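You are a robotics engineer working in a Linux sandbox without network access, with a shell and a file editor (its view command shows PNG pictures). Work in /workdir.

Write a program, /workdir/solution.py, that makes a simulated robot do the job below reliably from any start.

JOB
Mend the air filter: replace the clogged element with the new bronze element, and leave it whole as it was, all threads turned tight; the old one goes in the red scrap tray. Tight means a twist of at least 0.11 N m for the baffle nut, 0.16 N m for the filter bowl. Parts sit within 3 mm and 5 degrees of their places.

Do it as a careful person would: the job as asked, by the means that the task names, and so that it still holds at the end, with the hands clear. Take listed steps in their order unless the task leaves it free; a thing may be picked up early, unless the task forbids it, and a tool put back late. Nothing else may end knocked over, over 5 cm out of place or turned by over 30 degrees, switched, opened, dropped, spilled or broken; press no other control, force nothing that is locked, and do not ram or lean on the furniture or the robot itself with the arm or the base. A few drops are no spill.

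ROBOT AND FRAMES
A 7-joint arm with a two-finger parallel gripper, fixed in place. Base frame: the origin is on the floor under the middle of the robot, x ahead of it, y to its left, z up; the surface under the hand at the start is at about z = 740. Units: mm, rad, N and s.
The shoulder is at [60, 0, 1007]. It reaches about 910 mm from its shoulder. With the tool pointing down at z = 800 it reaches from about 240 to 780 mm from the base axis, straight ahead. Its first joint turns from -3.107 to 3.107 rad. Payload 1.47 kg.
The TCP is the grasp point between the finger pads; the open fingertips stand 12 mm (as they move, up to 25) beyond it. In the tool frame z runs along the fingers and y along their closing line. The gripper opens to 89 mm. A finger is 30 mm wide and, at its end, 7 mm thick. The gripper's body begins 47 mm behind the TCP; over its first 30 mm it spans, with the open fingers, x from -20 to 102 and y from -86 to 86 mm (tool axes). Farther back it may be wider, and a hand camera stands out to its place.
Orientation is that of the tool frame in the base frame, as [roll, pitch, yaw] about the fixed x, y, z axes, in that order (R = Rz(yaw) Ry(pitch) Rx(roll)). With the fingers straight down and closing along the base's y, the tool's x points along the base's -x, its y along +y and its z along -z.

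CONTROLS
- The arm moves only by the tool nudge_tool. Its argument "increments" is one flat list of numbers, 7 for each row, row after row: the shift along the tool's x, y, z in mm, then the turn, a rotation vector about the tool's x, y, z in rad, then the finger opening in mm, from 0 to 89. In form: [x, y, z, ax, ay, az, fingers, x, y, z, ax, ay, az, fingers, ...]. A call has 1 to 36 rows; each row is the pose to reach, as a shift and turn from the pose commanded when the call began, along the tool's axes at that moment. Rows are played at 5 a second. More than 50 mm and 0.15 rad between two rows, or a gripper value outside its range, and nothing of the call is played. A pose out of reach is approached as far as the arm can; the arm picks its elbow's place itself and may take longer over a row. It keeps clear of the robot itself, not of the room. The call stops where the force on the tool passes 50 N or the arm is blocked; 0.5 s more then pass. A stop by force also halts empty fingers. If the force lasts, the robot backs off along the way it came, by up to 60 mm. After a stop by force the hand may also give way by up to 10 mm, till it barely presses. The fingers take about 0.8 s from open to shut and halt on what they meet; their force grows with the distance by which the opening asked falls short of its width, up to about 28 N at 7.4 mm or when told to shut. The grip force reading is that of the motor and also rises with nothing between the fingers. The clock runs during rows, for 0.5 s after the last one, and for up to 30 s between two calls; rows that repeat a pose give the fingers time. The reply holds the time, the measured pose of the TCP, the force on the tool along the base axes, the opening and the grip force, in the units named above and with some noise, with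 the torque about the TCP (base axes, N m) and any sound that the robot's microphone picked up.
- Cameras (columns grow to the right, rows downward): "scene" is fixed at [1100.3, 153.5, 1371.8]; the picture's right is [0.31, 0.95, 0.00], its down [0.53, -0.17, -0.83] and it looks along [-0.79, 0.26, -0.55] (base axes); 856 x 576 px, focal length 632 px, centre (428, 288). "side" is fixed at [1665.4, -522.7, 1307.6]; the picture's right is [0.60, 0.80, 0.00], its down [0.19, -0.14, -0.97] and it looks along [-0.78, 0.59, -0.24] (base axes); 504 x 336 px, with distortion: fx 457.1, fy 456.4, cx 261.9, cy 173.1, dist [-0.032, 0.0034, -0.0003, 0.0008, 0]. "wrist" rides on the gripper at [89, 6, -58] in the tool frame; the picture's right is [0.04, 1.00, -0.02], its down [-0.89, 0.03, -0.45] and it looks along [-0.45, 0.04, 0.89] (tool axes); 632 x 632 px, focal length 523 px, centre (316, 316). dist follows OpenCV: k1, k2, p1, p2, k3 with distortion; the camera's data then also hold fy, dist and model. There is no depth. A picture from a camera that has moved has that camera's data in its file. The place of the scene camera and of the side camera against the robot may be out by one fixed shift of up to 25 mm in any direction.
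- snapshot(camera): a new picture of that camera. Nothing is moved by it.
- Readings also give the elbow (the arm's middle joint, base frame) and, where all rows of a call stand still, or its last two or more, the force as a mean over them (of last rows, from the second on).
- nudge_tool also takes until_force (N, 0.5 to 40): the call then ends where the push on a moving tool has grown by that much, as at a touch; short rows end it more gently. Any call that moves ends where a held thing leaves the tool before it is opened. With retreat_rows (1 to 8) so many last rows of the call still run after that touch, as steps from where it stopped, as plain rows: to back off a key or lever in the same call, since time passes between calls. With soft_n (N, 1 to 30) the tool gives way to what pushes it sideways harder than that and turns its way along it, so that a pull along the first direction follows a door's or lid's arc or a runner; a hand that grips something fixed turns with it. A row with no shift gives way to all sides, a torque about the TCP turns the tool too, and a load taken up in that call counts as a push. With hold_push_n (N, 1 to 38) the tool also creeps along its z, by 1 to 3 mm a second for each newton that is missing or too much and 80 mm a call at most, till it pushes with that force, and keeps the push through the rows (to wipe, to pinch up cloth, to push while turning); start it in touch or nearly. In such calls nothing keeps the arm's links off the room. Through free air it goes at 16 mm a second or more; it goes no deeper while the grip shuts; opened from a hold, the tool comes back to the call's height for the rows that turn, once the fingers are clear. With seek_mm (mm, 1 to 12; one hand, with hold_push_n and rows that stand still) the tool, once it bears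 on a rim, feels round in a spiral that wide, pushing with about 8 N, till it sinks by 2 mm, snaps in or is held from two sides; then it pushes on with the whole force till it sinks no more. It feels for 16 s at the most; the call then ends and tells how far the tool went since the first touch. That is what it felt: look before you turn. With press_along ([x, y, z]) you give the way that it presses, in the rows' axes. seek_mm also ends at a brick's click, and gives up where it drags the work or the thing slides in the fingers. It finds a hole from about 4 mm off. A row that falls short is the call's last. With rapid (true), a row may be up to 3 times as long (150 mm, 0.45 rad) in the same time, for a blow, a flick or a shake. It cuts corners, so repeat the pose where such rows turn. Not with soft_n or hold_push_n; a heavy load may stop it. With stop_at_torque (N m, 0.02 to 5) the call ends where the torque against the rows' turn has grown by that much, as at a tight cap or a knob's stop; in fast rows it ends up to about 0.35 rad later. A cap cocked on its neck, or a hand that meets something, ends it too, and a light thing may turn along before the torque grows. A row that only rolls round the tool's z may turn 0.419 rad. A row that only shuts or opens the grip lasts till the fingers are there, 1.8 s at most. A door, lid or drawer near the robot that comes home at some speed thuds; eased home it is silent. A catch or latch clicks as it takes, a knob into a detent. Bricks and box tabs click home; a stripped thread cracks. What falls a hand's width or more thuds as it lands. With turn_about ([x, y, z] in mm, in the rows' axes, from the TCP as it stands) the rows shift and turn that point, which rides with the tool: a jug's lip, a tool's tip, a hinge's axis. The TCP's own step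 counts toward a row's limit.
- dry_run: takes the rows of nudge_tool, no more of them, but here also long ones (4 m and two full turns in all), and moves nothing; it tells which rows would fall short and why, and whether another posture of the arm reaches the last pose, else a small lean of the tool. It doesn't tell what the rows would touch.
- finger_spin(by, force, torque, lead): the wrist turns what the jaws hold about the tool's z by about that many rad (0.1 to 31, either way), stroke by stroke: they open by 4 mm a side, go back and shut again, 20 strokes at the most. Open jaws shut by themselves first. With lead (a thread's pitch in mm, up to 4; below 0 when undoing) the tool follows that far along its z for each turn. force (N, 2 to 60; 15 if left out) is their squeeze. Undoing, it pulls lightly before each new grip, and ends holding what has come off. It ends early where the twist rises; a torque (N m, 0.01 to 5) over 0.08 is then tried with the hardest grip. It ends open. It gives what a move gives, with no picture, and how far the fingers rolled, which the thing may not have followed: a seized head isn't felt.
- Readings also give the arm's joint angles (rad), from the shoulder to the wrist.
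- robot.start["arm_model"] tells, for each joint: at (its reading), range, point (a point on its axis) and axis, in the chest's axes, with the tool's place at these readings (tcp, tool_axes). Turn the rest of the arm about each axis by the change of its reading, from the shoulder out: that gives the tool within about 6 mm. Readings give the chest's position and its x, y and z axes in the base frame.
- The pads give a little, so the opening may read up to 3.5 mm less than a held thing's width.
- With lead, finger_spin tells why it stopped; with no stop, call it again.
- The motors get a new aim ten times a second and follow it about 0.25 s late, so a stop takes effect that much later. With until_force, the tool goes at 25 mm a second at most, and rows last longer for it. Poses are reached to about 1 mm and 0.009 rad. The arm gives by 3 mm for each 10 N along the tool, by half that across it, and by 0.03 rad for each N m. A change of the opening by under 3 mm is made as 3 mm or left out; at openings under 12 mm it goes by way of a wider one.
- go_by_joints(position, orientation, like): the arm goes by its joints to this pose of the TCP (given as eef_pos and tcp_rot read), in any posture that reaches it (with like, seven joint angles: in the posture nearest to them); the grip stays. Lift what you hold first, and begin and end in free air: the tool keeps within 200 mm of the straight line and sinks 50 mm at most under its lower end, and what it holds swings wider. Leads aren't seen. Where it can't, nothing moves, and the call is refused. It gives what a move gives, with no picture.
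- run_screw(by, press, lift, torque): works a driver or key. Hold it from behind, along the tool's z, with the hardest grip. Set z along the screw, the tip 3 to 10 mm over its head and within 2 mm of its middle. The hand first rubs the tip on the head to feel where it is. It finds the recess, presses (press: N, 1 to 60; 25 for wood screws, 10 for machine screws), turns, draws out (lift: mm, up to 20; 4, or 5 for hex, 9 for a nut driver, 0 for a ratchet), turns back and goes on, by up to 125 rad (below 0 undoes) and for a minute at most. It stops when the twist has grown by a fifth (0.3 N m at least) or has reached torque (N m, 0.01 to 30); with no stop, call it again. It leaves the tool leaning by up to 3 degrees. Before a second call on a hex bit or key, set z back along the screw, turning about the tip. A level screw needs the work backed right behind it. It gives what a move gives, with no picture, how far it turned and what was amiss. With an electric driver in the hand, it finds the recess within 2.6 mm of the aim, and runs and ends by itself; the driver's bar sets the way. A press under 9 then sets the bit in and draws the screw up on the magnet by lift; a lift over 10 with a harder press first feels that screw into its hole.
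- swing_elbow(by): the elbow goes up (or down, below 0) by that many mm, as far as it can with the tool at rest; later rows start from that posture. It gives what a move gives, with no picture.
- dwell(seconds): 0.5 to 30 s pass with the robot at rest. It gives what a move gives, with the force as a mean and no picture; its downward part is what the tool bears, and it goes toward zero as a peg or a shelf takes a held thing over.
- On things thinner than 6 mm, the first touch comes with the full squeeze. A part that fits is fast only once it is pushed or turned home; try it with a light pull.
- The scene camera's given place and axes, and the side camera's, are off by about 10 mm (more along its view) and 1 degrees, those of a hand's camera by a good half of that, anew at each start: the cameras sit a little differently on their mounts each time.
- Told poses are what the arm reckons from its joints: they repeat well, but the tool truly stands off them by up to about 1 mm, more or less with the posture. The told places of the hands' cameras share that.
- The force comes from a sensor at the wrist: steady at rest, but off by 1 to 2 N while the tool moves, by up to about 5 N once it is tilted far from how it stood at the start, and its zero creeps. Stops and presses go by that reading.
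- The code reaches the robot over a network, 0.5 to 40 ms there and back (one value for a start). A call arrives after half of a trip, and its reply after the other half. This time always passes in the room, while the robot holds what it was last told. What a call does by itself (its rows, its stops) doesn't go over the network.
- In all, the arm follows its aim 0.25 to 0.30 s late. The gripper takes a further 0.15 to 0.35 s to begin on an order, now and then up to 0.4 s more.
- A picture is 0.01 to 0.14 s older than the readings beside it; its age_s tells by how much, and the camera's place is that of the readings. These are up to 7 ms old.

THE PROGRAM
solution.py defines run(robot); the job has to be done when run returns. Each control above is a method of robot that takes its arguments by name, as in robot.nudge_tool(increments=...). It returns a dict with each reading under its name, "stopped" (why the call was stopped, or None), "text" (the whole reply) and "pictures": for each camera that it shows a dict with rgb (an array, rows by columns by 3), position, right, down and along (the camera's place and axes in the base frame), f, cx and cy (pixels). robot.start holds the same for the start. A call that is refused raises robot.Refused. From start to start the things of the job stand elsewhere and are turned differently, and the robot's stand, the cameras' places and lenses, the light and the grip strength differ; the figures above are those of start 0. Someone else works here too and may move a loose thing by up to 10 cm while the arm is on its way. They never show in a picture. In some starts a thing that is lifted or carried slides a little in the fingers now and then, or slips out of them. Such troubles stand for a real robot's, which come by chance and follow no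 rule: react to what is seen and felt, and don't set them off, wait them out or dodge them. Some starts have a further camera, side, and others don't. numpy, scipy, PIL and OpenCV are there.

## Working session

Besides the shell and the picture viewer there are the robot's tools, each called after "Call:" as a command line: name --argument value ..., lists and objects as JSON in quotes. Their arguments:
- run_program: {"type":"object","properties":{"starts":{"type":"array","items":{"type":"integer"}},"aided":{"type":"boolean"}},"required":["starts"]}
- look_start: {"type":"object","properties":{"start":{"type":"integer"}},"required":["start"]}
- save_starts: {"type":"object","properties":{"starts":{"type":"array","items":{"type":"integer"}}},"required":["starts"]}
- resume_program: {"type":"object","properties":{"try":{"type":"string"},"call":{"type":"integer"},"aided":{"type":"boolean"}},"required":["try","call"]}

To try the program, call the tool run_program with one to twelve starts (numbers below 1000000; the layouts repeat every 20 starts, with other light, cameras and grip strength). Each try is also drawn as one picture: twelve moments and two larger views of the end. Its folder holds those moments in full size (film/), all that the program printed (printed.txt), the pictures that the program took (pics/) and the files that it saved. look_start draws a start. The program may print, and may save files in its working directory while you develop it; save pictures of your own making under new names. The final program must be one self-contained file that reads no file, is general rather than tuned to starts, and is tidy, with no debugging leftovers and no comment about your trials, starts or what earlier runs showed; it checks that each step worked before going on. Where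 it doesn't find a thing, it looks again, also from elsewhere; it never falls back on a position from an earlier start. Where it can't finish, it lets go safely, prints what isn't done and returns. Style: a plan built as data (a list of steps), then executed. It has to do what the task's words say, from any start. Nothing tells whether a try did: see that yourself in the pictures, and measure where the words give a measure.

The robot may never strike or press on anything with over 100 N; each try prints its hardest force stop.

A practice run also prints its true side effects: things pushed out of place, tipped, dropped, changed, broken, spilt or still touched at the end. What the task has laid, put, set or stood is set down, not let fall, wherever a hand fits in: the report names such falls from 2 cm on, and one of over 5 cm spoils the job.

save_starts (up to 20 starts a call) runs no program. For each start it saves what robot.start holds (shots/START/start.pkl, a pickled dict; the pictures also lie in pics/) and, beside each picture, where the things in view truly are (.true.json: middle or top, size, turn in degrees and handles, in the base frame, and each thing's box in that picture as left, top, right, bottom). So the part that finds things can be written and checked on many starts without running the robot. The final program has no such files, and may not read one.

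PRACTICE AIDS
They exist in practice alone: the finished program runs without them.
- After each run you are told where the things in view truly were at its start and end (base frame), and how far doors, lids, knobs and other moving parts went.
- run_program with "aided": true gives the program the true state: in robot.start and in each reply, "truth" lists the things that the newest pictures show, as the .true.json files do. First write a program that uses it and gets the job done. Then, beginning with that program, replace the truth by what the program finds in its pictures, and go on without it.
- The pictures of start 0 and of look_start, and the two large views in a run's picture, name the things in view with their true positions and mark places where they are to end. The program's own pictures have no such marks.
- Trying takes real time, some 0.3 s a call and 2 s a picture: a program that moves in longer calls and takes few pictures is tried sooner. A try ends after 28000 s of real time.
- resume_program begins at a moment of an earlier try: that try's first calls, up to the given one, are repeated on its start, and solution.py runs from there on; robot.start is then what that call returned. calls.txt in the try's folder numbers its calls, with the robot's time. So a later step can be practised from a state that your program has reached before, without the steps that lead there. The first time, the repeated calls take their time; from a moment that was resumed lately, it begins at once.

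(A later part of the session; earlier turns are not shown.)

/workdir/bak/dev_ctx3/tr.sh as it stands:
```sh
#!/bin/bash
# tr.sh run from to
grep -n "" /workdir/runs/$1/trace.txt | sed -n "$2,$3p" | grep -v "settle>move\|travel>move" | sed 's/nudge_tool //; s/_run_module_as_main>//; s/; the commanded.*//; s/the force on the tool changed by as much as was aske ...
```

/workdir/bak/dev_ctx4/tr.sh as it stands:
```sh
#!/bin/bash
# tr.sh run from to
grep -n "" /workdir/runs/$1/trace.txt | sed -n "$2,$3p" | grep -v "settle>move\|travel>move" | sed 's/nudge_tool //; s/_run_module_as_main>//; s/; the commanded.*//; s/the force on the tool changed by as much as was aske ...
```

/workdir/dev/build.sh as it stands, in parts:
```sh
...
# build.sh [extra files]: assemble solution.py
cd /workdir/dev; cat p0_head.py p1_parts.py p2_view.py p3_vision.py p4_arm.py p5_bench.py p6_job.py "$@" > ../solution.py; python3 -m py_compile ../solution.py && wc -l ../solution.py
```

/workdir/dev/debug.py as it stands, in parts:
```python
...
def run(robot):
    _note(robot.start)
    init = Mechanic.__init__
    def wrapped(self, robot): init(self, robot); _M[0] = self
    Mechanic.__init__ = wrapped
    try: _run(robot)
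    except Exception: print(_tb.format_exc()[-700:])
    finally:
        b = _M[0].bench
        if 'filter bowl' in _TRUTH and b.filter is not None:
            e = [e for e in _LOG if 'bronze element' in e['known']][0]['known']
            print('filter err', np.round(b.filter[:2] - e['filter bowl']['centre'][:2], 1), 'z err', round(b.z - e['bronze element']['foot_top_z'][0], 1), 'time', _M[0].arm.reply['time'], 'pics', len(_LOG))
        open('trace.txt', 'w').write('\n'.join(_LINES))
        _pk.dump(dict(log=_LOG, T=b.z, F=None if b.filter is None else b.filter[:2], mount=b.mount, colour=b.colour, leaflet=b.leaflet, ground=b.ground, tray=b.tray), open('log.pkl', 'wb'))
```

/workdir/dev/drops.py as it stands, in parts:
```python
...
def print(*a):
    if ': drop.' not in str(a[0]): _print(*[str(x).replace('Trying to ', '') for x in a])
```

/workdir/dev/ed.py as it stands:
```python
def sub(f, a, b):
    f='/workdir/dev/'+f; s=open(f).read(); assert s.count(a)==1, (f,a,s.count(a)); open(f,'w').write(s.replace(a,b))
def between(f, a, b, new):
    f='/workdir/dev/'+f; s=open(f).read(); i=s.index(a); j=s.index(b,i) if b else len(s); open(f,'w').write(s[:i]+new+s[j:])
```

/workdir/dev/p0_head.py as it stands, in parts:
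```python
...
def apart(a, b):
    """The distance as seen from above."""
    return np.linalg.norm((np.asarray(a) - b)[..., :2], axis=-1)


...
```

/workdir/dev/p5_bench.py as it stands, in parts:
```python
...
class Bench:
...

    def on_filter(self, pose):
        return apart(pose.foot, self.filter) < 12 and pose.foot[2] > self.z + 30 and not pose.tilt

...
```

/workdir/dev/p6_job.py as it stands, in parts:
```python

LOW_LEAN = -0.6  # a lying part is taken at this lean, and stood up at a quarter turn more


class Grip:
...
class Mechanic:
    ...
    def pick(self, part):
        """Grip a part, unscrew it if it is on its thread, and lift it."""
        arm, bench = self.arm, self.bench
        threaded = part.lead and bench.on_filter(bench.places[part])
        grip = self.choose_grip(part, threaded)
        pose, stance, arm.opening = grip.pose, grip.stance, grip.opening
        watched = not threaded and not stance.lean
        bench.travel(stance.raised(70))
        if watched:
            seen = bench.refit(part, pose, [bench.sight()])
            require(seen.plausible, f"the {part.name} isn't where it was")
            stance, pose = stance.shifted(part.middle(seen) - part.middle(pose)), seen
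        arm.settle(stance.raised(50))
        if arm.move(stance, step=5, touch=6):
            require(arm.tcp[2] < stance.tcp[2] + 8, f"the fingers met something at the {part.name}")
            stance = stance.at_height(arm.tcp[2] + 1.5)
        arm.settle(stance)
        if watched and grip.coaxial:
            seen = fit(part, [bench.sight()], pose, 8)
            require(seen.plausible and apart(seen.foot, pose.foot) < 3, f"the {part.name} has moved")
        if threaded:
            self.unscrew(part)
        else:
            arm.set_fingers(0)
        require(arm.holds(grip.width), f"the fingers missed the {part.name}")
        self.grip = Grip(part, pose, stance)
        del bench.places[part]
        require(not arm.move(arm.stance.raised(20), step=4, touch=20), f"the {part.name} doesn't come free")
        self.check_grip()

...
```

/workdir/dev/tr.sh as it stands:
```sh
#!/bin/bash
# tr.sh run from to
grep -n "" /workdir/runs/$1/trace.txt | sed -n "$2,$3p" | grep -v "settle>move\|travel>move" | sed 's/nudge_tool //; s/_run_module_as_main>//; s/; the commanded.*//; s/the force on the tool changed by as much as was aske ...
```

View /workdir/tmp/a.png

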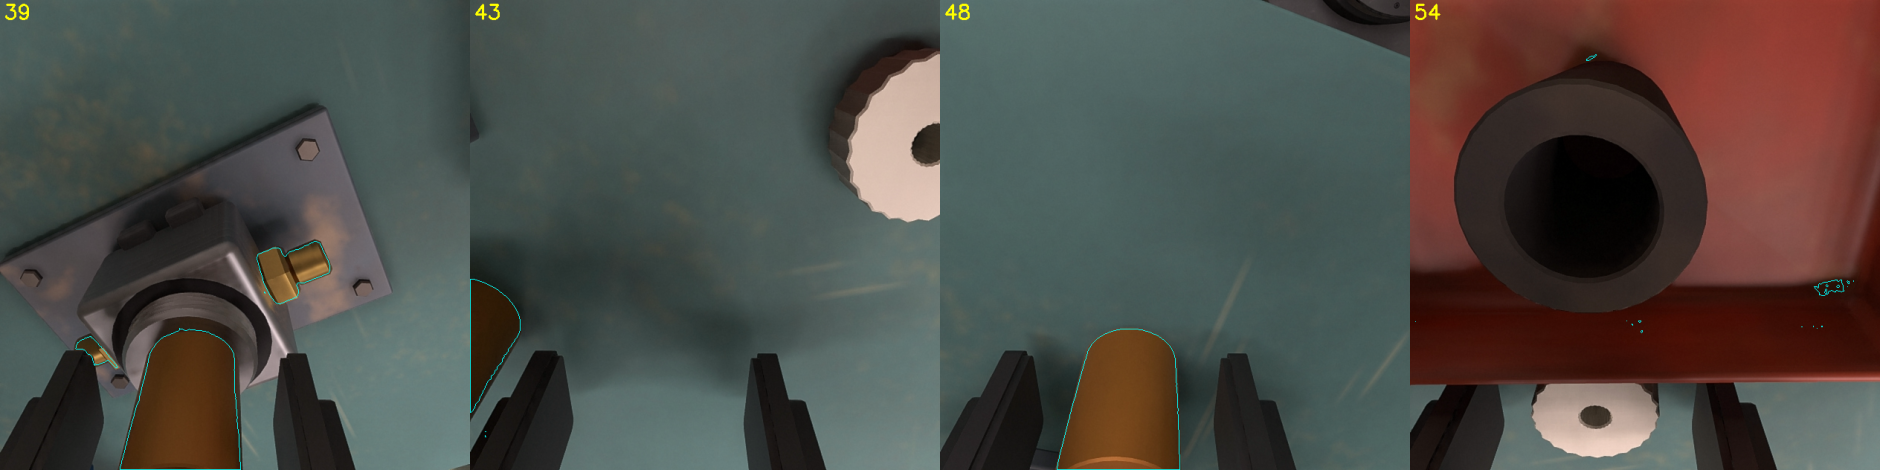

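Call:
run_program --starts '[140,141,142,143,144,145,146,147,148,149,125,128]' --aided true

```text
start 140: the program ran to its end; ended at 57 s after 38 calls; force stops 0; side effects: none; picture: runs/026_start140/film.png
truly, at the start (base frame, mm): bronze element middle [691.0, 326.0, 761.0], turned -160.0 degrees; baffle nut middle [323.0, 412.0, 848.0], turned -100.0 degrees; filter bowl middle [323.0, 412.0, 843.0], turned -110.0 degrees; clogged element middle [323.0, 412.0, 819.0], turned -11.0 degrees; red scrap tray top [520.0, 391.0, 744.0], turned 157.0 degrees
truly, at the end (base frame, mm): bronze element middle [691.0, 326.0, 761.0], turned -160.0 degrees; baffle nut middle [323.0, 412.0, 848.0], turned -100.0 degrees; filter bowl middle [323.0, 412.0, 843.0], turned -110.0 degrees; clogged element middle [323.0, 412.0, 819.0], turned -11.0 degrees; red scrap tray top [520.0, 391.0, 744.0], turned 157.0 degrees; scrap tray middle [520.0, 391.0, 755.0], turned 157.0 degrees; filter leaflet middle [491.0, 687.0, 873.0], turned 1.0 degrees
Traceback (most recent call last):
  File "solution.py", line 1278, in run
    try: _run(robot)
         ~~~~^^^^^^^
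  File "solution.py", line 1214, in run
    if not accomplish(mechanic, step):
           ~~~~~~~~~~^^^^^^^^^^^^^^^^
  File "solution.py", line 1204, in accomplish
    if attempt(mechanic, step):
       ~~~~~~~^^^^^^^^^^^^^^^^
  File "solution.py", line 1194, in attempt
    step.action(mechanic, *step.parts)
    ~~~~~~~~~~~^^^^^^^^^^^^^^^^^^^^^^^
  File "solution.py", line 962, in set_aside
    if bench.over_filter(bench.locate(part)):
       ^^^^^^^^^^^^^^^^^
AttributeError: 'Bench' object has no attribute 'over_filter'. Did you mean: 'on_filter'?

filter err [-0.3  0.5] z err 0.1 time 56.5 pics 9

start 141: the program ran to its end; ended at 74 s after 51 calls; force stops 0; side effects: none; picture: runs/026_start141/film.png
truly, at the start (base frame, mm): bronze element middle [260.0, 496.0, 766.0], turned 6.0 degrees; baffle nut middle [109.0, 443.0, 855.0], turned -107.0 degrees; filter bowl middle [109.0, 443.0, 847.0], turned -3.0 degrees; clogged element middle [109.0, 443.0, 824.0], turned -3.0 degrees; red scrap tray top [313.0, 372.0, 749.0], turned -91.0 degrees
truly, at the end (base frame, mm): bronze element middle [260.0, 496.0, 766.0], turned 6.0 degrees; baffle nut middle [109.0, 443.0, 855.0], turned -107.0 degrees; filter bowl middle [109.0, 443.0, 847.0], turned -3.0 degrees; clogged element middle [109.0, 443.0, 824.0], turned -3.0 degrees; red scrap tray top [313.0, 372.0, 749.0], turned -91.0 degrees; filter leaflet middle [344.0, 734.0, 878.0], turned -14.0 degrees; scrap tray middle [313.0, 372.0, 760.0], turned -91.0 degrees
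Traceback (most recent call last):
  File "solution.py", line 1278, in run
    try: _run(robot)
         ~~~~^^^^^^^
  File "solution.py", line 1214, in run
    if not accomplish(mechanic, step):
           ~~~~~~~~~~^^^^^^^^^^^^^^^^
  File "solution.py", line 1204, in accomplish
    if attempt(mechanic, step):
       ~~~~~~~^^^^^^^^^^^^^^^^
  File "solution.py", line 1194, in attempt
    step.action(mechanic, *step.parts)
    ~~~~~~~~~~~^^^^^^^^^^^^^^^^^^^^^^^
  File "solution.py", line 962, in set_aside
    if bench.over_filter(bench.locate(part)):
       ^^^^^^^^^^^^^^^^^
AttributeError: 'Bench' object has no attribute 'over_filter'. Did you mean: 'on_filter'?

filter err [-0.1  0.2] z err 0.8 time 74.0 pics 12

start 142: the program ran to its end; ended at 62 s after 43 calls; force stops 0; side effects: none; picture: runs/026_start142/film.png
truly, at the start (base frame, mm): bronze element middle [550.0, 323.0, 760.0], turned -51.0 degrees; baffle nut middle [252.0, 475.0, 846.0], turned -10.0 degrees; filter bowl middle [252.0, 475.0, 841.0], turned 75.0 degrees; clogged element middle [252.0, 475.0, 818.0], turned -10.0 degrees; red scrap tray top [420.0, 438.0, 743.0], turned -135.0 degrees; scrap tray middle [420.0, 438.0, 754.0], turned -135.0 degrees
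truly, at the end (base frame, mm): bronze element middle [550.0, 323.0, 760.0], turned -51.0 degrees; baffle nut middle [252.0, 475.0, 846.0], turned -10.0 degrees; filter bowl middle [252.0, 475.0, 841.0], turned 75.0 degrees; clogged element middle [252.0, 475.0, 818.0], turned -10.0 degrees; red scrap tray top [420.0, 438.0, 743.0], turned -135.0 degrees; filter leaflet middle [329.0, 756.0, 872.0], turned -22.0 degrees; scrap tray middle [420.0, 438.0, 754.0], turned -135.0 degrees
Traceback (most recent call last):
  File "solution.py", line 1278, in run
    try: _run(robot)
         ~~~~^^^^^^^
  File "solution.py", line 1214, in run
    if not accomplish(mechanic, step):
           ~~~~~~~~~~^^^^^^^^^^^^^^^^
  File "solution.py", line 1204, in accomplish
    if attempt(mechanic, step):
       ~~~~~~~^^^^^^^^^^^^^^^^
  File "solution.py", line 1194, in attempt
    step.action(mechanic, *step.parts)
    ~~~~~~~~~~~^^^^^^^^^^^^^^^^^^^^^^^
  File "solution.py", line 962, in set_aside
    if bench.over_filter(bench.locate(part)):
       ^^^^^^^^^^^^^^^^^
AttributeError: 'Bench' object has no attribute 'over_filter'. Did you mean: 'on_filter'?

filter err [0.1 0.3] z err 0.5 time 61.9 pics 9

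start 143: the program ran to its end; ended at 62 s after 44 calls; force stops 0; side effects: none; picture: runs/026_start143/film.png
truly, at the start (base frame, mm): bronze element middle [23.0, 556.0, 765.0], turned 81.0 degrees; baffle nut middle [-11.0, 471.0, 851.0], turned 15.0 degrees; filter bowl middle [-11.0, 471.0, 846.0], turned -80.0 degrees; clogged element middle [-11.0, 471.0, 823.0], turned 15.0 degrees; red scrap tray top [226.0, 494.0, 748.0], turned 96.0 degrees; scrap tray middle [226.0, 494.0, 759.0], turned 96.0 degrees; filter leaflet middle [-69.0, 734.0, 876.0], turned 25.0 degrees
truly, at the end (base frame, mm): bronze element middle [23.0, 556.0, 765.0], turned 81.0 degrees; baffle nut middle [-11.0, 471.0, 851.0], turned 15.0 degrees; filter bowl middle [-11.0, 471.0, 846.0], turned -80.0 degrees; clogged element middle [-11.0, 471.0, 823.0], turned 15.0 degrees; red scrap tray top [226.0, 494.0, 748.0], turned 96.0 degrees; scrap tray middle [226.0, 494.0, 759.0], turned 96.0 degrees; filter leaflet middle [-69.0, 734.0, 876.0], turned 25.0 degrees
Traceback (most recent call last):
  File "solution.py", line 1278, in run
    try: _run(robot)
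         ~~~~^^^^^^^
  File "solution.py", line 1214, in run
    if not accomplish(mechanic, step):
           ~~~~~~~~~~^^^^^^^^^^^^^^^^
  File "solution.py", line 1204, in accomplish
    if attempt(mechanic, step):
       ~~~~~~~^^^^^^^^^^^^^^^^
  File "solution.py", line 1194, in attempt
    step.action(mechanic, *step.parts)
    ~~~~~~~~~~~^^^^^^^^^^^^^^^^^^^^^^^
  File "solution.py", line 962, in set_aside
    if bench.over_filter(bench.locate(part)):
       ^^^^^^^^^^^^^^^^^
AttributeError: 'Bench' object has no attribute 'over_filter'. Did you mean: 'on_filter'?

filter err [ 0.1 -0.4] z err 0.2 time 62.0 pics 9

start 144: the program ran to its end; ended at 59 s after 43 calls; force stops 0; side effects: none; picture: runs/026_start144/film.png
truly, at the start (base frame, mm): bronze element middle [532.0, 439.0, 769.0], turned -64.0 degrees; baffle nut middle [145.0, 515.0, 856.0], turned -174.0 degrees; filter bowl middle [145.0, 515.0, 849.0], turned 52.0 degrees; clogged element middle [145.0, 515.0, 827.0], turned 8.0 degrees; red scrap tray top [356.0, 612.0, 752.0], turned -142.0 degrees
truly, at the end (base frame, mm): bronze element middle [532.0, 439.0, 769.0], turned -64.0 degrees; baffle nut middle [145.0, 515.0, 856.0], turned -174.0 degrees; filter bowl middle [145.0, 515.0, 849.0], turned 52.0 degrees; clogged element middle [145.0, 515.0, 827.0], turned 8.0 degrees; red scrap tray top [356.0, 612.0, 752.0], turned -142.0 degrees; scrap tray middle [356.0, 612.0, 763.0], turned -142.0 degrees; filter leaflet middle [162.0, 842.0, 881.0], turned 9.0 degrees
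Traceback (most recent call last):
  File "solution.py", line 1278, in run
    try: _run(robot)
         ~~~~^^^^^^^
  File "solution.py", line 1214, in run
    if not accomplish(mechanic, step):
           ~~~~~~~~~~^^^^^^^^^^^^^^^^
  File "solution.py", line 1204, in accomplish
    if attempt(mechanic, step):
       ~~~~~~~^^^^^^^^^^^^^^^^
  File "solution.py", line 1194, in attempt
    step.action(mechanic, *step.parts)
    ~~~~~~~~~~~^^^^^^^^^^^^^^^^^^^^^^^
  File "solution.py", line 962, in set_aside
    if bench.over_filter(bench.locate(part)):
       ^^^^^^^^^^^^^^^^^
AttributeError: 'Bench' object has no attribute 'over_filter'. Did you mean: 'on_filter'?

filter err [0.1 0.5] z err 0.0 time 59.3 pics 9

start 145: the program ran to its end; ended at 58 s after 39 calls; force stops 0; side effects: none; picture: runs/026_start145/film.png
truly, at the start (base frame, mm): bronze element middle [408.0, -256.0, 751.0], turned -7.0 degrees; baffle nut middle [461.0, -35.0, 837.0], turned -76.0 degrees; filter bowl middle [461.0, -35.0, 831.0], turned -76.0 degrees; clogged element middle [461.0, -35.0, 809.0], turned -76.0 degrees; red scrap tray top [591.0, -314.0, 734.0], turned 119.0 degrees; filter leaflet middle [761.0, 21.0, 863.0], turned -67.0 degrees
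truly, at the end (base frame, mm): bronze element middle [408.0, -256.0, 751.0], turned -7.0 degrees; baffle nut middle [461.0, -35.0, 837.0], turned -76.0 degrees; filter bowl middle [461.0, -35.0, 831.0], turned -76.0 degrees; clogged element middle [461.0, -35.0, 809.0], turned -76.0 degrees; red scrap tray top [591.0, -314.0, 734.0], turned 119.0 degrees; filter leaflet middle [761.0, 21.0, 863.0], turned -67.0 degrees
Traceback (most recent call last):
  File "solution.py", line 1278, in run
    try: _run(robot)
         ~~~~^^^^^^^
  File "solution.py", line 1214, in run
    if not accomplish(mechanic, step):
           ~~~~~~~~~~^^^^^^^^^^^^^^^^
  File "solution.py", line 1204, in accomplish
    if attempt(mechanic, step):
       ~~~~~~~^^^^^^^^^^^^^^^^
  File "solution.py", line 1194, in attempt
    step.action(mechanic, *step.parts)
    ~~~~~~~~~~~^^^^^^^^^^^^^^^^^^^^^^^
  File "solution.py", line 962, in set_aside
    if bench.over_filter(bench.locate(part)):
       ^^^^^^^^^^^^^^^^^
AttributeError: 'Bench' object has no attribute 'over_filter'. Did you mean: 'on_filter'?

filter err [-0.5 -0.4] z err 0.2 time 57.9 pics 9

start 146: the program ran to its end; ended at 55 s after 36 calls; force stops 0; side effects: none; picture: runs/026_start146/film.png
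truly, at the start (base frame, mm): bronze element middle [314.0, 486.0, 768.0], turned -156.0 degrees; baffle nut middle [212.0, 471.0, 854.0], turned -7.0 degrees; filter bowl middle [212.0, 471.0, 849.0], turned 87.0 degrees; clogged element middle [212.0, 471.0, 826.0], turned -7.0 degrees; red scrap tray top [484.0, 438.0, 751.0], turned 53.0 degrees; filter leaflet middle [254.0, 721.0, 880.0], turned 5.0 degrees
truly, at the end (base frame, mm): bronze element middle [314.0, 486.0, 768.0], turned -156.0 degrees; baffle nut middle [212.0, 471.0, 854.0], turned -7.0 degrees; filter bowl middle [212.0, 471.0, 849.0], turned 87.0 degrees; clogged element middle [212.0, 471.0, 826.0], turned -7.0 degrees; red scrap tray top [484.0, 438.0, 751.0], turned 53.0 degrees; filter leaflet middle [254.0, 721.0, 880.0], turned 5.0 degrees; scrap tray middle [484.0, 438.0, 762.0], turned 53.0 degrees
Traceback (most recent call last):
  File "solution.py", line 1278, in run
    try: _run(robot)
         ~~~~^^^^^^^
  File "solution.py", line 1214, in run
    if not accomplish(mechanic, step):
           ~~~~~~~~~~^^^^^^^^^^^^^^^^
  File "solution.py", line 1204, in accomplish
    if attempt(mechanic, step):
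       ~~~~~~~^^^^^^^^^^^^^^^^
  File "solution.py", line 1194, in attempt
    step.action(mechanic, *step.parts)
    ~~~~~~~~~~~^^^^^^^^^^^^^^^^^^^^^^^
  File "solution.py", line 962, in set_aside
    if bench.over_filter(bench.locate(part)):
       ^^^^^^^^^^^^^^^^^
AttributeError: 'Bench' object has no attribute 'over_filter'. Did you mean: 'on_filter'?

filter err [-0.2  0.7] z err 0.5 time 54.5 pics 9

start 147: the program ran to its end; ended at 77 s after 56 calls; force stops 0; side effects: none; picture: runs/026_start147/film.png
truly, at the start (base frame, mm): bronze element middle [189.0, 540.0, 767.0], turned 128.0 degrees; baffle nut middle [143.0, 466.0, 855.0], turned -37.0 degrees; filter bowl middle [143.0, 466.0, 848.0], turned 114.0 degrees; clogged element middle [143.0, 466.0, 825.0], turned 1.0 degrees; red scrap tray top [421.0, 537.0, 750.0], turned 46.0 degrees
truly, at the end (base frame, mm): bronze element middle [189.0, 540.0, 767.0], turned 128.0 degrees; baffle nut middle [143.0, 466.0, 855.0], turned -37.0 degrees; filter bowl middle [143.0, 466.0, 848.0], turned 114.0 degrees; clogged element middle [143.0, 466.0, 825.0], turned 1.0 degrees; red scrap tray top [421.0, 537.0, 750.0], turned 46.0 degrees; scrap tray middle [421.0, 537.0, 761.0], turned 46.0 degrees; filter leaflet middle [218.0, 774.0, 879.0], turned 4.0 degrees
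Traceback (most recent call last):
  File "solution.py", line 1278, in run
    try: _run(robot)
         ~~~~^^^^^^^
  File "solution.py", line 1214, in run
    if not accomplish(mechanic, step):
           ~~~~~~~~~~^^^^^^^^^^^^^^^^
  File "solution.py", line 1204, in accomplish
    if attempt(mechanic, step):
       ~~~~~~~^^^^^^^^^^^^^^^^
  File "solution.py", line 1194, in attempt
    step.action(mechanic, *step.parts)
    ~~~~~~~~~~~^^^^^^^^^^^^^^^^^^^^^^^
  File "solution.py", line 962, in set_aside
    if bench.over_filter(bench.locate(part)):
       ^^^^^^^^^^^^^^^^^
AttributeError: 'Bench' object has no attribute 'over_filter'. Did you mean: 'on_filter'?

filter err [-0.8  0.4] z err 0.6 time 76.6 pics 11

start 148: the program ran to its end; ended at 61 s after 39 calls; force stops 0; side effects: none; picture: runs/026_start148/film.png
truly, at the start (base frame, mm): bronze element middle [426.0, -129.0, 763.0], turned 30.0 degrees; baffle nut middle [436.0, 28.0, 850.0], turned 71.0 degrees; filter bowl middle [436.0, 28.0, 845.0], turned -151.0 degrees; clogged element middle [436.0, 28.0, 821.0], turned -77.0 degrees; red scrap tray top [393.0, -308.0, 746.0], turned -67.0 degrees; scrap tray middle [393.0, -308.0, 757.0], turned -67.0 degrees
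truly, at the end (base frame, mm): bronze element middle [426.0, -129.0, 763.0], turned 30.0 degrees; baffle nut middle [436.0, 28.0, 850.0], turned 71.0 degrees; filter bowl middle [436.0, 28.0, 845.0], turned -151.0 degrees; clogged element middle [436.0, 28.0, 821.0], turned -77.0 degrees; red scrap tray top [393.0, -308.0, 746.0], turned -67.0 degrees; filter leaflet middle [749.0, 15.0, 875.0], turned -85.0 degrees
Traceback (most recent call last):
  File "solution.py", line 1278, in run
    try: _run(robot)
         ~~~~^^^^^^^
  File "solution.py", line 1214, in run
    if not accomplish(mechanic, step):
           ~~~~~~~~~~^^^^^^^^^^^^^^^^
  File "solution.py", line 1204, in accomplish
    if attempt(mechanic, step):
       ~~~~~~~^^^^^^^^^^^^^^^^
  File "solution.py", line 1194, in attempt
    step.action(mechanic, *step.parts)
    ~~~~~~~~~~~^^^^^^^^^^^^^^^^^^^^^^^
  File "solution.py", line 962, in set_aside
    if bench.over_filter(bench.locate(part)):
       ^^^^^^^^^^^^^^^^^
AttributeError: 'Bench' object has no attribute 'over_filter'. Did you mean: 'on_filter'?

filter err [-0.1  1.3] z err 0.4 time 60.9 pics 9

start 149: the program ran to its end; ended at 61 s after 44 calls; force stops 0; side effects: none; picture: runs/026_start149/film.png
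truly, at the start (base frame, mm): bronze element middle [285.0, 308.0, 765.0], turned 116.0 degrees; baffle nut middle [263.0, 437.0, 853.0], turned -144.0 degrees; filter bowl middle [263.0, 437.0, 847.0], turned -137.0 degrees; clogged element middle [263.0, 437.0, 823.0], turned -13.0 degrees; red scrap tray top [437.0, 295.0, 748.0], turned -93.0 degrees; scrap tray middle [437.0, 295.0, 759.0], turned -93.0 degrees; filter leaflet middle [418.0, 657.0, 877.0], turned -15.0 degrees
truly, at the end (base frame, mm): bronze element middle [285.0, 308.0, 765.0], turned 116.0 degrees; baffle nut middle [263.0, 437.0, 853.0], turned -144.0 degrees; filter bowl middle [263.0, 437.0, 847.0], turned -137.0 degrees; clogged element middle [263.0, 437.0, 823.0], turned -13.0 degrees; red scrap tray top [437.0, 295.0, 748.0], turned -93.0 degrees; scrap tray middle [437.0, 295.0, 759.0], turned -93.0 degrees; filter leaflet middle [418.0, 657.0, 877.0], turned -15.0 degrees
Traceback (most recent call last):
  File "solution.py", line 1278, in run
    try: _run(robot)
         ~~~~^^^^^^^
  File "solution.py", line 1214, in run
    if not accomplish(mechanic, step):
           ~~~~~~~~~~^^^^^^^^^^^^^^^^
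  File "solution.py", line 1204, in accomplish
    if attempt(mechanic, step):
       ~~~~~~~^^^^^^^^^^^^^^^^
  File "solution.py", line 1194, in attempt
    step.action(mechanic, *step.parts)
    ~~~~~~~~~~~^^^^^^^^^^^^^^^^^^^^^^^
  File "solution.py", line 962, in set_aside
    if bench.over_filter(bench.locate(part)):
       ^^^^^^^^^^^^^^^^^
AttributeError: 'Bench' object has no attribute 'over_filter'. Did you mean: 'on_filter'?

filter err [0.8 0.3] z err 0.2 time 61.1 pics 9

start 125: the program ran to its end; ended at 65 s after 44 calls; force stops 0; side effects: none; picture: runs/026_start125/film.png
truly, at the start (base frame, mm): bronze element middle [408.0, -256.0, 751.0], turned -7.0 degrees; baffle nut middle [461.0, -35.0, 837.0], turned -76.0 degrees; filter bowl middle [461.0, -35.0, 831.0], turned -76.0 degrees; clogged element middle [461.0, -35.0, 809.0], turned -76.0 degrees; red scrap tray top [591.0, -314.0, 734.0], turned 119.0 degrees
truly, at the end (base frame, mm): bronze element middle [408.0, -256.0, 751.0], turned -7.0 degrees; baffle nut middle [461.0, -35.0, 837.0], turned -76.0 degrees; filter bowl middle [461.0, -35.0, 831.0], turned -76.0 degrees; clogged element middle [461.0, -35.0, 809.0], turned -76.0 degrees; red scrap tray top [591.0, -314.0, 734.0], turned 119.0 degrees; filter leaflet middle [761.0, 21.0, 863.0], turned -67.0 degrees
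Traceback (most recent call last):
  File "solution.py", line 1278, in run
    try: _run(robot)
         ~~~~^^^^^^^
  File "solution.py", line 1214, in run
    if not accomplish(mechanic, step):
           ~~~~~~~~~~^^^^^^^^^^^^^^^^
  File "solution.py", line 1204, in accomplish
    if attempt(mechanic, step):
       ~~~~~~~^^^^^^^^^^^^^^^^
  File "solution.py", line 1194, in attempt
    step.action(mechanic, *step.parts)
    ~~~~~~~~~~~^^^^^^^^^^^^^^^^^^^^^^^
  File "solution.py", line 962, in set_aside
    if bench.over_filter(bench.locate(part)):
       ^^^^^^^^^^^^^^^^^
AttributeError: 'Bench' object has no attribute 'over_filter'. Did you mean: 'on_filter'?

filter err [ 0.6 -0.3] z err 0.6 time 65.0 pics 9

start 128: the program ran to its end; ended at 56 s after 37 calls; force stops 0; side effects: none; picture: runs/026_start128/film.png
truly, at the start (base frame, mm): bronze element middle [426.0, -129.0, 763.0], turned 30.0 degrees; baffle nut middle [436.0, 28.0, 850.0], turned 71.0 degrees; filter bowl middle [436.0, 28.0, 845.0], turned -151.0 degrees; clogged element middle [436.0, 28.0, 821.0], turned -77.0 degrees; red scrap tray top [393.0, -308.0, 746.0], turned -67.0 degrees; scrap tray middle [393.0, -308.0, 757.0], turned -67.0 degrees
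truly, at the end (base frame, mm): bronze element middle [426.0, -129.0, 763.0], turned 30.0 degrees; baffle nut middle [436.0, 28.0, 850.0], turned 71.0 degrees; filter bowl middle [436.0, 28.0, 845.0], turned -151.0 degrees; clogged element middle [436.0, 28.0, 821.0], turned -77.0 degrees; red scrap tray top [393.0, -308.0, 746.0], turned -67.0 degrees; filter leaflet middle [749.0, 15.0, 875.0], turned -85.0 degrees
Traceback (most recent call last):
  File "solution.py", line 1278, in run
    try: _run(robot)
         ~~~~^^^^^^^
  File "solution.py", line 1214, in run
    if not accomplish(mechanic, step):
           ~~~~~~~~~~^^^^^^^^^^^^^^^^
  File "solution.py", line 1204, in accomplish
    if attempt(mechanic, step):
       ~~~~~~~^^^^^^^^^^^^^^^^
  File "solution.py", line 1194, in attempt
    step.action(mechanic, *step.parts)
    ~~~~~~~~~~~^^^^^^^^^^^^^^^^^^^^^^^
  File "solution.py", line 962, in set_aside
    if bench.over_filter(bench.locate(part)):
       ^^^^^^^^^^^^^^^^^
AttributeError: 'Bench' object has no attribute 'over_filter'. Did you mean: 'on_filter'?

filter err [0.6 0.7] z err 0.7 time 56.1 pics 9
```

```bash
cd /workdir/dev && python3 - <<'E'
from ed import *
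sub('p5_bench.py','''    def on_filter(self, pose):
''','''    def over_filter(self, pose):
        return apart(pose.foot, self.filter) < 60 and pose.foot[2] > self.z + 30

    def on_stud(self, pose):
''')
sub('p5_bench.py','''        return apart(pose.foot, self.filter) < 12 and pose.foot[2] > self.z + 30 and not pose.tilt''','''        return self.over_filter(pose) and apart(pose.foot, self.filter) < 8 and not pose.tilt''')
for f in ('p5_bench.py','p6_job.py'):
    s=open(f).read().replace('.on_filter(','.on_stud('); open(f,'w').write(s)
sub('p6_job.py','''at a quarter turn more
''','''at a quarter turn more
STROKE = 3.2     # about how far the wrist rolls between two grips when it spins a part
''')
sub('debug.py',"print(_tb.format_exc()[-700:])","print(_tb.format_exc()[-260:])")
E
cat > lint.py <<'E'
import ast,builtins,sys,symtable
src=''.join(open('/workdir/dev/'+f).read() for f in 'p0_head.py p1_parts.py p2_view.py p3_vision.py p4_arm.py p5_bench.py p6_job.py'.split())
tree=ast.parse(src); members={}
for c in tree.body:
    if isinstance(c,ast.ClassDef):
        m=set().union(*[members.get(b.id,set()) for b in c.bases if isinstance(b,ast.Name)])
        for n in c.body:
            if isinstance(n,ast.FunctionDef): m.add(n.name)
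            if isinstance(n,ast.AnnAssign): m.add(n.target.id)
        for n in ast.walk(c):
            if isinstance(n,ast.Attribute) and isinstance(n.ctx,ast.Store) and getattr(n.value,'id','')=='self': m.add(n.attr)
        members[c.name]=m
kind=dict(bench='Bench',arm='Arm',grip='Grip',stance='Stance',goal='Stance',now='Stance',pose='Pose',seen='Pose',last='Pose',guess='Pose',part='Part',sight='Sight',view='View',mechanic='Mechanic',Mechanic='Mechanic',step='Step')
used=set()
for c in tree.body:
    for n in ast.walk(c):
        if isinstance(n,ast.Attribute):
            if isinstance(n.ctx,ast.Load): used.add(n.attr)
            o=getattr(n.value,'id',getattr(n.value,'attr',None)); k=c.name if o=='self' else kind.get(o)
            if k and n.attr not in members[k]: print('UNDEFINED',k,n.attr,n.lineno)
        if isinstance(n,ast.Name) and isinstance(n.ctx,ast.Load): used.add(n.id)
top=symtable.symtable(src,'s','exec'); g={s.get_name() for s in top.get_symbols() if s.is_assigned() or s.is_imported() or s.is_namespace()}
def walk(t):
    for s in t.get_symbols():
        if s.is_global() and s.is_referenced() and s.get_name() not in g and not hasattr(builtins,s.get_name()): print('UNDEFINED name',s.get_name(),t.get_name())
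    for ch in t.get_children(): walk(ch)
walk(top)
un=[n for n in g|set().union(*members.values()) if n not in used and n not in('run','__init__')]
if un: print('unused',un)
if len(sys.argv)>1: print([(i+1,len(l)) for i,l in enumerate(src.split('\n')) if len(l)>int(sys.argv[1])])
E
echo 'python3 lint.py' >> build.sh; ./build.sh debug.py
```

```text
1290 ../solution.py
```

Call:
run_program --starts '[140,141,142,143,144,146,147,149,125,128]' --aided true

```text
start 140: the program ran to its end; ended at 863 s after 303 calls; force stops 0; side effects: none; picture: runs/027_start140/film.png
truly, at the start (base frame, mm): bronze element middle [691.0, 326.0, 761.0], turned -160.0 degrees; baffle nut middle [323.0, 412.0, 848.0], turned -100.0 degrees; filter bowl middle [323.0, 412.0, 843.0], turned -110.0 degrees; clogged element middle [323.0, 412.0, 819.0], turned -11.0 degrees; red scrap tray top [520.0, 391.0, 744.0], turned 157.0 degrees
truly, at the end (base frame, mm): bronze element middle [323.0, 413.0, 819.0], turned -130.0 degrees; baffle nut middle [323.0, 412.0, 847.0], turned 141.0 degrees; filter bowl middle [323.0, 412.0, 841.0], turned 137.0 degrees; clogged element middle [515.0, 388.0, 765.0], turned -28.0 degrees; red scrap tray top [520.0, 391.0, 744.0], turned 157.0 degrees; scrap tray middle [520.0, 391.0, 755.0], turned 157.0 degrees; filter leaflet middle [491.0, 687.0, 873.0], turned 1.0 degrees
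The filter is mended.
filter err [-0.3  0.4] z err 0.2 time 862.5 pics 45

start 141: the program ran to its end; ended at 859 s after 294 calls; force stops 0; side effects: none; picture: runs/027_start141/film.png
truly, at the start (base frame, mm): bronze element middle [260.0, 496.0, 766.0], turned 6.0 degrees; baffle nut middle [109.0, 443.0, 855.0], turned -107.0 degrees; filter bowl middle [109.0, 443.0, 847.0], turned -3.0 degrees; clogged element middle [109.0, 443.0, 824.0], turned -3.0 degrees; red scrap tray top [313.0, 372.0, 749.0], turned -91.0 degrees
truly, at the end (base frame, mm): bronze element middle [108.0, 444.0, 824.0], turned 0.0 degrees; baffle nut middle [109.0, 443.0, 852.0], turned 39.0 degrees; filter bowl middle [109.0, 443.0, 847.0], turned 109.0 degrees; clogged element middle [311.0, 368.0, 770.0], turned -31.0 degrees; red scrap tray top [313.0, 372.0, 749.0], turned -91.0 degrees; scrap tray middle [313.0, 372.0, 760.0], turned -91.0 degrees; filter leaflet middle [344.0, 734.0, 878.0], turned -14.0 degrees
Trying to screw the baffle nut on tight: the baffle nut has moved.
The filter is mended.
filter err [-0.5  0.1] z err 0.8 time 859.2 pics 45

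start 142: the program ran to its end; ended at 873 s after 298 calls; force stops 0; side effects: none; picture: runs/027_start142/film.png
truly, at the start (base frame, mm): bronze element middle [550.0, 323.0, 760.0], turned -51.0 degrees; baffle nut middle [252.0, 475.0, 846.0], turned -10.0 degrees; filter bowl middle [252.0, 475.0, 841.0], turned 75.0 degrees; clogged element middle [252.0, 475.0, 818.0], turned -10.0 degrees; red scrap tray top [420.0, 438.0, 743.0], turned -135.0 degrees; scrap tray middle [420.0, 438.0, 754.0], turned -135.0 degrees
truly, at the end (base frame, mm): bronze element middle [252.0, 476.0, 818.0], turned -15.0 degrees; baffle nut middle [252.0, 475.0, 846.0], turned 64.0 degrees; filter bowl middle [252.0, 475.0, 841.0], turned -19.0 degrees; clogged element middle [417.0, 433.0, 764.0], turned -27.0 degrees; red scrap tray top [420.0, 438.0, 743.0], turned -135.0 degrees; scrap tray middle [420.0, 438.0, 754.0], turned -135.0 degrees; filter leaflet middle [329.0, 756.0, 872.0], turned -22.0 degrees
The filter is mended.
filter err [0.  0.4] z err 0.5 time 872.7 pics 42

start 143: the program ran to its end; ended at 893 s after 327 calls; force stops 0; side effects: none; picture: runs/027_start143/film.png
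truly, at the start (base frame, mm): bronze element middle [23.0, 556.0, 765.0], turned 81.0 degrees; baffle nut middle [-11.0, 471.0, 851.0], turned 15.0 degrees; filter bowl middle [-11.0, 471.0, 846.0], turned -80.0 degrees; clogged element middle [-11.0, 471.0, 823.0], turned 15.0 degrees; red scrap tray top [226.0, 494.0, 748.0], turned 96.0 degrees; scrap tray middle [226.0, 494.0, 759.0], turned 96.0 degrees; filter leaflet middle [-69.0, 734.0, 876.0], turned 25.0 degrees
truly, at the end (base frame, mm): bronze element middle [-11.0, 471.0, 823.0], turned -23.0 degrees; baffle nut middle [-11.0, 471.0, 851.0], turned 162.0 degrees; filter bowl middle [-11.0, 471.0, 845.0], turned 145.0 degrees; clogged element middle [226.0, 490.0, 769.0], turned 1.0 degrees; red scrap tray top [226.0, 494.0, 748.0], turned 96.0 degrees; scrap tray middle [226.0, 494.0, 759.0], turned 96.0 degrees; filter leaflet middle [-69.0, 734.0, 876.0], turned 25.0 degrees
The filter is mended.
filter err [ 0.  -0.5] z err 0.2 time 892.7 pics 45

start 144: the program ran to its end; ended at 895 s after 339 calls; force stops 0; side effects: none; picture: runs/027_start144/film.png
truly, at the start (base frame, mm): bronze element middle [532.0, 439.0, 769.0], turned -64.0 degrees; baffle nut middle [145.0, 515.0, 856.0], turned -174.0 degrees; filter bowl middle [145.0, 515.0, 849.0], turned 52.0 degrees; clogged element middle [145.0, 515.0, 827.0], turned 8.0 degrees; red scrap tray top [356.0, 612.0, 752.0], turned -142.0 degrees
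truly, at the end (base frame, mm): bronze element middle [145.0, 516.0, 827.0], turned -27.0 degrees; baffle nut middle [145.0, 515.0, 855.0], turned -103.0 degrees; filter bowl middle [145.0, 515.0, 849.0], turned -46.0 degrees; clogged element middle [361.0, 612.0, 773.0], turned 25.0 degrees; red scrap tray top [356.0, 612.0, 752.0], turned -142.0 degrees; scrap tray middle [356.0, 612.0, 763.0], turned -142.0 degrees; filter leaflet middle [162.0, 842.0, 881.0], turned 9.0 degrees
Trying to put the clogged element in the scrap tray: the arm stopped: stopped in row 3: the held thing left the tool; the commanded pose is now the measured one.
Trying to screw the filter bowl on tight: the arm stopped: stopped in row 4: the held thing left the tool; the commanded pose is now the measured one.
The filter is mended.
filter err [-0.   0.3] z err -0.1 time 895.3 pics 52

start 146: the program ran to its end; ended at 871 s after 284 calls; force stops 0; side effects: none; picture: runs/027_start146/film.png
truly, at the start (base frame, mm): bronze element middle [314.0, 486.0, 768.0], turned -156.0 degrees; baffle nut middle [212.0, 471.0, 854.0], turned -7.0 degrees; filter bowl middle [212.0, 471.0, 849.0], turned 87.0 degrees; clogged element middle [212.0, 471.0, 826.0], turned -7.0 degrees; red scrap tray top [484.0, 438.0, 751.0], turned 53.0 degrees; filter leaflet middle [254.0, 721.0, 880.0], turned 5.0 degrees
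truly, at the end (base frame, mm): bronze element middle [212.0, 472.0, 826.0], turned -89.0 degrees; baffle nut middle [212.0, 471.0, 854.0], turned 68.0 degrees; filter bowl middle [212.0, 471.0, 848.0], turned -5.0 degrees; clogged element middle [480.0, 435.0, 772.0], turned -32.0 degrees; red scrap tray top [484.0, 438.0, 751.0], turned 53.0 degrees; scrap tray middle [484.0, 438.0, 762.0], turned 53.0 degrees; filter leaflet middle [254.0, 721.0, 880.0], turned 5.0 degrees; blue hose plug middle [858.0, 485.0, 755.0], turned 94.0 degrees
   in hand clogged element [0.3 0.  3.8] tilt 0 t 440.9
The filter is mended.
filter err [-0.3  0.7] z err 0.5 time 871.5 pics 42

start 147: the program ran to its end; ended at 909 s after 336 calls; force stops 0; side effects: none; picture: runs/027_start147/film.png
truly, at the start (base frame, mm): bronze element middle [189.0, 540.0, 767.0], turned 128.0 degrees; baffle nut middle [143.0, 466.0, 855.0], turned -37.0 degrees; filter bowl middle [143.0, 466.0, 848.0], turned 114.0 degrees; clogged element middle [143.0, 466.0, 825.0], turned 1.0 degrees; red scrap tray top [421.0, 537.0, 750.0], turned 46.0 degrees
truly, at the end (base frame, mm): bronze element middle [143.0, 466.0, 825.0], turned 132.0 degrees; baffle nut middle [143.0, 466.0, 853.0], turned -150.0 degrees; filter bowl middle [143.0, 466.0, 848.0], turned 23.0 degrees; clogged element middle [419.0, 532.0, 771.0], turned -22.0 degrees; red scrap tray top [421.0, 537.0, 750.0], turned 46.0 degrees; scrap tray middle [421.0, 537.0, 761.0], turned 46.0 degrees; filter leaflet middle [218.0, 774.0, 879.0], turned 4.0 degrees; blue hose plug middle [795.0, 552.0, 754.0], turned 49.0 degrees; yellow hose plug middle [809.0, 614.0, 754.0], turned 56.0 degrees
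Trying to screw the filter bowl on tight: the filter bowl doesn't go on.
   in hand filter bowl [0.7 0.5 2.8] tilt 4 t 768.6
The filter is mended.
filter err [-0.7  0.5] z err 0.6 time 909.3 pics 49

start 149: the program ran to its end; ended at 812 s after 289 calls; force stops 0; side effects: none; picture: runs/027_start149/film.png
truly, at the start (base frame, mm): bronze element middle [285.0, 308.0, 765.0], turned 116.0 degrees; baffle nut middle [263.0, 437.0, 853.0], turned -144.0 degrees; filter bowl middle [263.0, 437.0, 847.0], turned -137.0 degrees; clogged element middle [263.0, 437.0, 823.0], turned -13.0 degrees; red scrap tray top [437.0, 295.0, 748.0], turned -93.0 degrees; scrap tray middle [437.0, 295.0, 759.0], turned -93.0 degrees; filter leaflet middle [418.0, 657.0, 877.0], turned -15.0 degrees
truly, at the end (base frame, mm): bronze element middle [264.0, 438.0, 823.0], turned -156.0 degrees; baffle nut middle [263.0, 437.0, 851.0], turned -25.0 degrees; filter bowl middle [263.0, 437.0, 845.0], turned 135.0 degrees; clogged element middle [433.0, 291.0, 769.0], turned -40.0 degrees; red scrap tray top [437.0, 295.0, 748.0], turned -93.0 degrees; scrap tray middle [437.0, 295.0, 759.0], turned -93.0 degrees; filter leaflet middle [418.0, 657.0, 877.0], turned -15.0 degrees
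   in hand bronze element [ 0.1 -0.8 13.6] tilt 0 t 439.2
The filter is mended.
filter err [0.9 0.1] z err 0.5 time 812.4 pics 42

start 125: the program ran to its end; ended at 887 s after 280 calls; force stops 0; side effects: none; picture: runs/027_start125/film.png
truly, at the start (base frame, mm): bronze element middle [408.0, -256.0, 751.0], turned -7.0 degrees; baffle nut middle [461.0, -35.0, 837.0], turned -76.0 degrees; filter bowl middle [461.0, -35.0, 831.0], turned -76.0 degrees; clogged element middle [461.0, -35.0, 809.0], turned -76.0 degrees; red scrap tray top [591.0, -314.0, 734.0], turned 119.0 degrees
truly, at the end (base frame, mm): bronze element middle [462.0, -35.0, 809.0], turned 36.0 degrees; baffle nut middle [461.0, -35.0, 837.0], turned -6.0 degrees; filter bowl middle [461.0, -35.0, 831.0], turned 8.0 degrees; clogged element middle [585.0, -311.0, 755.0], turned -102.0 degrees; red scrap tray top [591.0, -314.0, 734.0], turned 119.0 degrees; scrap tray middle [591.0, -314.0, 745.0], turned 119.0 degrees; yellow hose plug middle [751.0, -605.0, 738.0], turned 22.0 degrees; filter leaflet middle [761.0, 21.0, 863.0], turned -67.0 degrees; blue hose plug middle [681.0, -655.0, 738.0], turned 40.0 degrees; green hose plug middle [818.0, -656.0, 738.0], turned 57.0 degrees
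   in hand filter bowl [ 0.4 -0.5  7.4] tilt 0 t 183.9
The filter is mended.
filter err [ 0.3 -0.5] z err 0.3 time 887.1 pics 42

start 128: the program ran to its end; ended at 792 s after 266 calls; force stops 0; side effects: none; picture: runs/027_start128/film.png
truly, at the start (base frame, mm): bronze element middle [426.0, -129.0, 763.0], turned 30.0 degrees; baffle nut middle [436.0, 28.0, 850.0], turned 71.0 degrees; filter bowl middle [436.0, 28.0, 845.0], turned -151.0 degrees; clogged element middle [436.0, 28.0, 821.0], turned -77.0 degrees; red scrap tray top [393.0, -308.0, 746.0], turned -67.0 degrees; scrap tray middle [393.0, -308.0, 757.0], turned -67.0 degrees
truly, at the end (base frame, mm): bronze element middle [435.0, 28.0, 821.0], turned 72.0 degrees; baffle nut middle [436.0, 28.0, 849.0], turned 154.0 degrees; filter bowl middle [436.0, 28.0, 843.0], turned -61.0 degrees; clogged element middle [389.0, -305.0, 767.0], turned -122.0 degrees; red scrap tray top [393.0, -308.0, 746.0], turned -67.0 degrees; scrap tray middle [393.0, -308.0, 757.0], turned -67.0 degrees; blue hose plug middle [660.0, -551.0, 750.0], turned 19.0 degrees
The filter is mended.
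filter err [0.7 0.8] z err 0.6 time 792.1 pics 42
```

```bash
cd /workdir && cp -r dev bak/dev_ctx5a; n=$(grep -n "in hand filter bowl.*tilt 4" runs/027_start147/trace.txt | head -1 | cut -d: -f1); dev/tr.sh 027_start147 $((n-27)) $n 250 | grep -v "fit \['take_stock" | sed -E 's/ j \[[^]]*\]//' | cut -c1-200; echo; grep -B2 "left the tool" runs/027_start144/trace.txt | cut -c1-120; echo; grep -A4 "in hand bronze" runs/027_start149/trace.txt | cut -c1-160; for r in runs/027_*; do echo $r $(grep "unscrew>spin" $r/trace.txt | sed -E 's/.*ln\S+ (\S+).*/\1/') '|' $(grep "tighten>spin" $r/trace.txt | sed -E 's/.*ln\S+ (\S+).*/\1/') untwist $(grep -c untwist $r/trace.txt); done
```

```text
329:   picture 37 wrist mount>take>pick
330:   fit ['pick', 'refit'] filter bowl 1 [290.4 375.3 746.6] tilt 0 score 0.91 2 err [-0.6  0.3  0.6] 0
332:728.9 take>pick>move {'uf': 6} [290.3 374.8  65.9] w 74.8 0.0 F [0.7, 0.4, 0.2] Tz 0.0 ln-0.0  
334:   picture 38 wrist mount>take>pick
335:   fit ['take', 'pick'] filter bowl 1 [290.2 375.2 746.6] tilt 0 score 0.85 2 err [-0.8  0.2  0.6] 0
336:731.9 take>pick>set_fingers  [291.  375.5  65.9] w 52.4 27.9 F [0.6, 0.4, 0.1] Tz 0.0 ln-0.0  
337:733.6 take>pick>move {'uf': 20} [290.6 375.6  86.4] w 52.4 27.4 F [0.8, 0.3, -0.7] Tz 0.0 ln-0.0  
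340:738.0 swing_elbow carry_to>travel>raise_elbow {'by': 200} [142.7 467.3 200.8] w 52.4 27.4 F [0.6, 0.5, -0.5] Tz 0.0 ln-0.0  
342:   picture 39 wrist mount>lower_onto_filter>carry_to
343:   in hand filter bowl [-1.   0.4 -0.4] tilt 1 t 738.9
344:   fit ['carry_to', 'fit_standing'] filter bowl 1 [142.5 466.9 881.3] tilt 0 score 0.83 2 err [0.5 1.9 2.3] 1
345:742.7 mount>lower_onto_filter>move {'uf': 4} [142.1 466.1 128.4] w 52.4 27.1 F [0.7, 0.6, -0.4] Tz 0.0 ln-0.0  
347:746.3 mount>lower_onto_filter>move {'uf': 3} [142.5 466.9 119.5] w 52.4 27.5 F [0.3, -0.1, 0.1] Tz 0.0 ln0.0  stopped in row 11: TOUCH
348:763.5 mount>lower_onto_filter {'hold_push_n': 6, 'seek_mm': 5} [144.5 469.9 120.2] w 52.4 27.8 F [-5.9, -5.0, 7.1] Tz -0.0 ln-0.0  
349:      mean force: [1.07, 0.29, 5.09] | the tool went since the first touch: [2.2, 3.1, 0.8]
352:767.7 swing_elbow carry_to>travel>raise_elbow {'by': 200} [289.4 374.9 198.5] w 52.4 27.6 F [0.4, 0.6, -0.6] Tz 0.0 ln-0.0  
354:   picture 40 wrist park>set_down>carry_to
355:   in hand filter bowl [0.7 0.5 2.8] tilt 4 t 768.6

405.6 nudge_tool take>pick>set_fingers  [145.4 515.1  89.2] w 29.2 24.6 F [0.2, 0.1, 0.6] Tz 0.0 j [ 1.3  0.3  0.1 -0.1 
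407.3 nudge_tool take>pick>move {'until_force': 20} [145.7 515.1 109.5] w 29.2 24.7 F [0.2, 0.1, -0.6] Tz 0.0 j [ 1.3  0
408.4 nudge_tool carry_to>travel>move  [145.3 515.4 165.2] w 0.0 20.2 F [0.2, -0.4, 0.5] Tz 0.0 j [ 1.3  0.2  0.1 -0.   
--
764.6 nudge_tool take>pick>set_fingers  [295.1 429.9  65.4] w 52.4 24.8 F [0.3, -0.2, 0.2] Tz 0.0 j [ 1.   0.3  0.1 -0. 
766.3 nudge_tool take>pick>move {'until_force': 20} [295.3 429.9  86. ] w 52.4 24.4 F [0.1, 0.0, -0.5] Tz -0.0 j [ 1.   
767.9 nudge_tool carry_to>travel>move  [295.8 430.6 197.5] w 9.2 2.4 F [0.5, 0.3, 0.5] Tz 0.0 j [ 1.   0.1  0.1 -0.   1.

   in hand bronze element [ 0.1 -0.8 13.6] tilt 0 t 439.2
   fit ['take_stock', 'refit'] filter bowl 1 [ 98.3 443.7 744.5] tilt 0 score 0.80 2 err [0.3 0.7 0.5] 0
   fit ['take_stock', 'refit'] baffle nut 1 [432.1 445.2 744.5] tilt 0 score 0.16 0 err [-1.9  1.2  0.5] 0
   fit ['carry_to', 'fit_standing'] bronze element 1 [263.9 436.  863.5] tilt 0 score 1.14 2 err [ 0.9 -1.   0.5] 0
442.5 nudge_tool mount>lower_onto_filter>move {'until_force': 4} [263.9 437.6 114.1] w 28.3 28.3 F [-0.2, 0.3, -0.5] Tz -0.0 j [ 0.8  0.2  0.3 -0.1  0.8  0.2] l
runs/027_start125 -12.5 -7.3 -12.5 -12.5 -12.5 -4.2 | 12.5 12.5 12.5 0.2 12.5 3.3 untwist 0
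runs/027_start128 -12.5 -12.5 -12.5 -10.6 | 12.5 12.5 12.5 0.2 12.5 3.1 untwist 0
runs/027_start140 -12.4 -4.9 -12.5 -12.5 -8.2 | 12.5 12.5 12.5 0.2 12.5 2.9 untwist 10
runs/027_start141 -12.5 -8.6 -12.5 -12.5 -4.4 | 12.5 12.5 12.5 0.2 12.5 2.9 untwist 0
runs/027_start142 -12.5 -4.9 -12.5 -12.5 -12.5 -4.9 | 12.5 12.5 12.5 0.2 12.5 3.1 untwist 0
runs/027_start143 -11.3 -12.5 -12.5 -12.5 -5.1 | 12.5 12.5 12.5 0.2 12.5 3.3 untwist 5
runs/027_start144 -12.5 -4.9 -12.5 -12.5 -11.2 | 12.5 12.5 12.5 0.2 12.5 3.1 untwist 0
runs/027_start146 -12.5 -4.9 -12.5 -12.5 -12.5 -4.9 | 12.5 12.5 12.5 0.2 12.5 3.3 untwist 0
runs/027_start147 -12.5 -5.1 -12.5 -12.5 -8.2 | 12.5 12.5 12.5 0.2 12.5 2.9 untwist 5
runs/027_start149 -12.5 -5.1 -12.5 -12.5 -5.1 | 12.5 12.5 12.5 0.2 12.5 3.3 untwist 5
```

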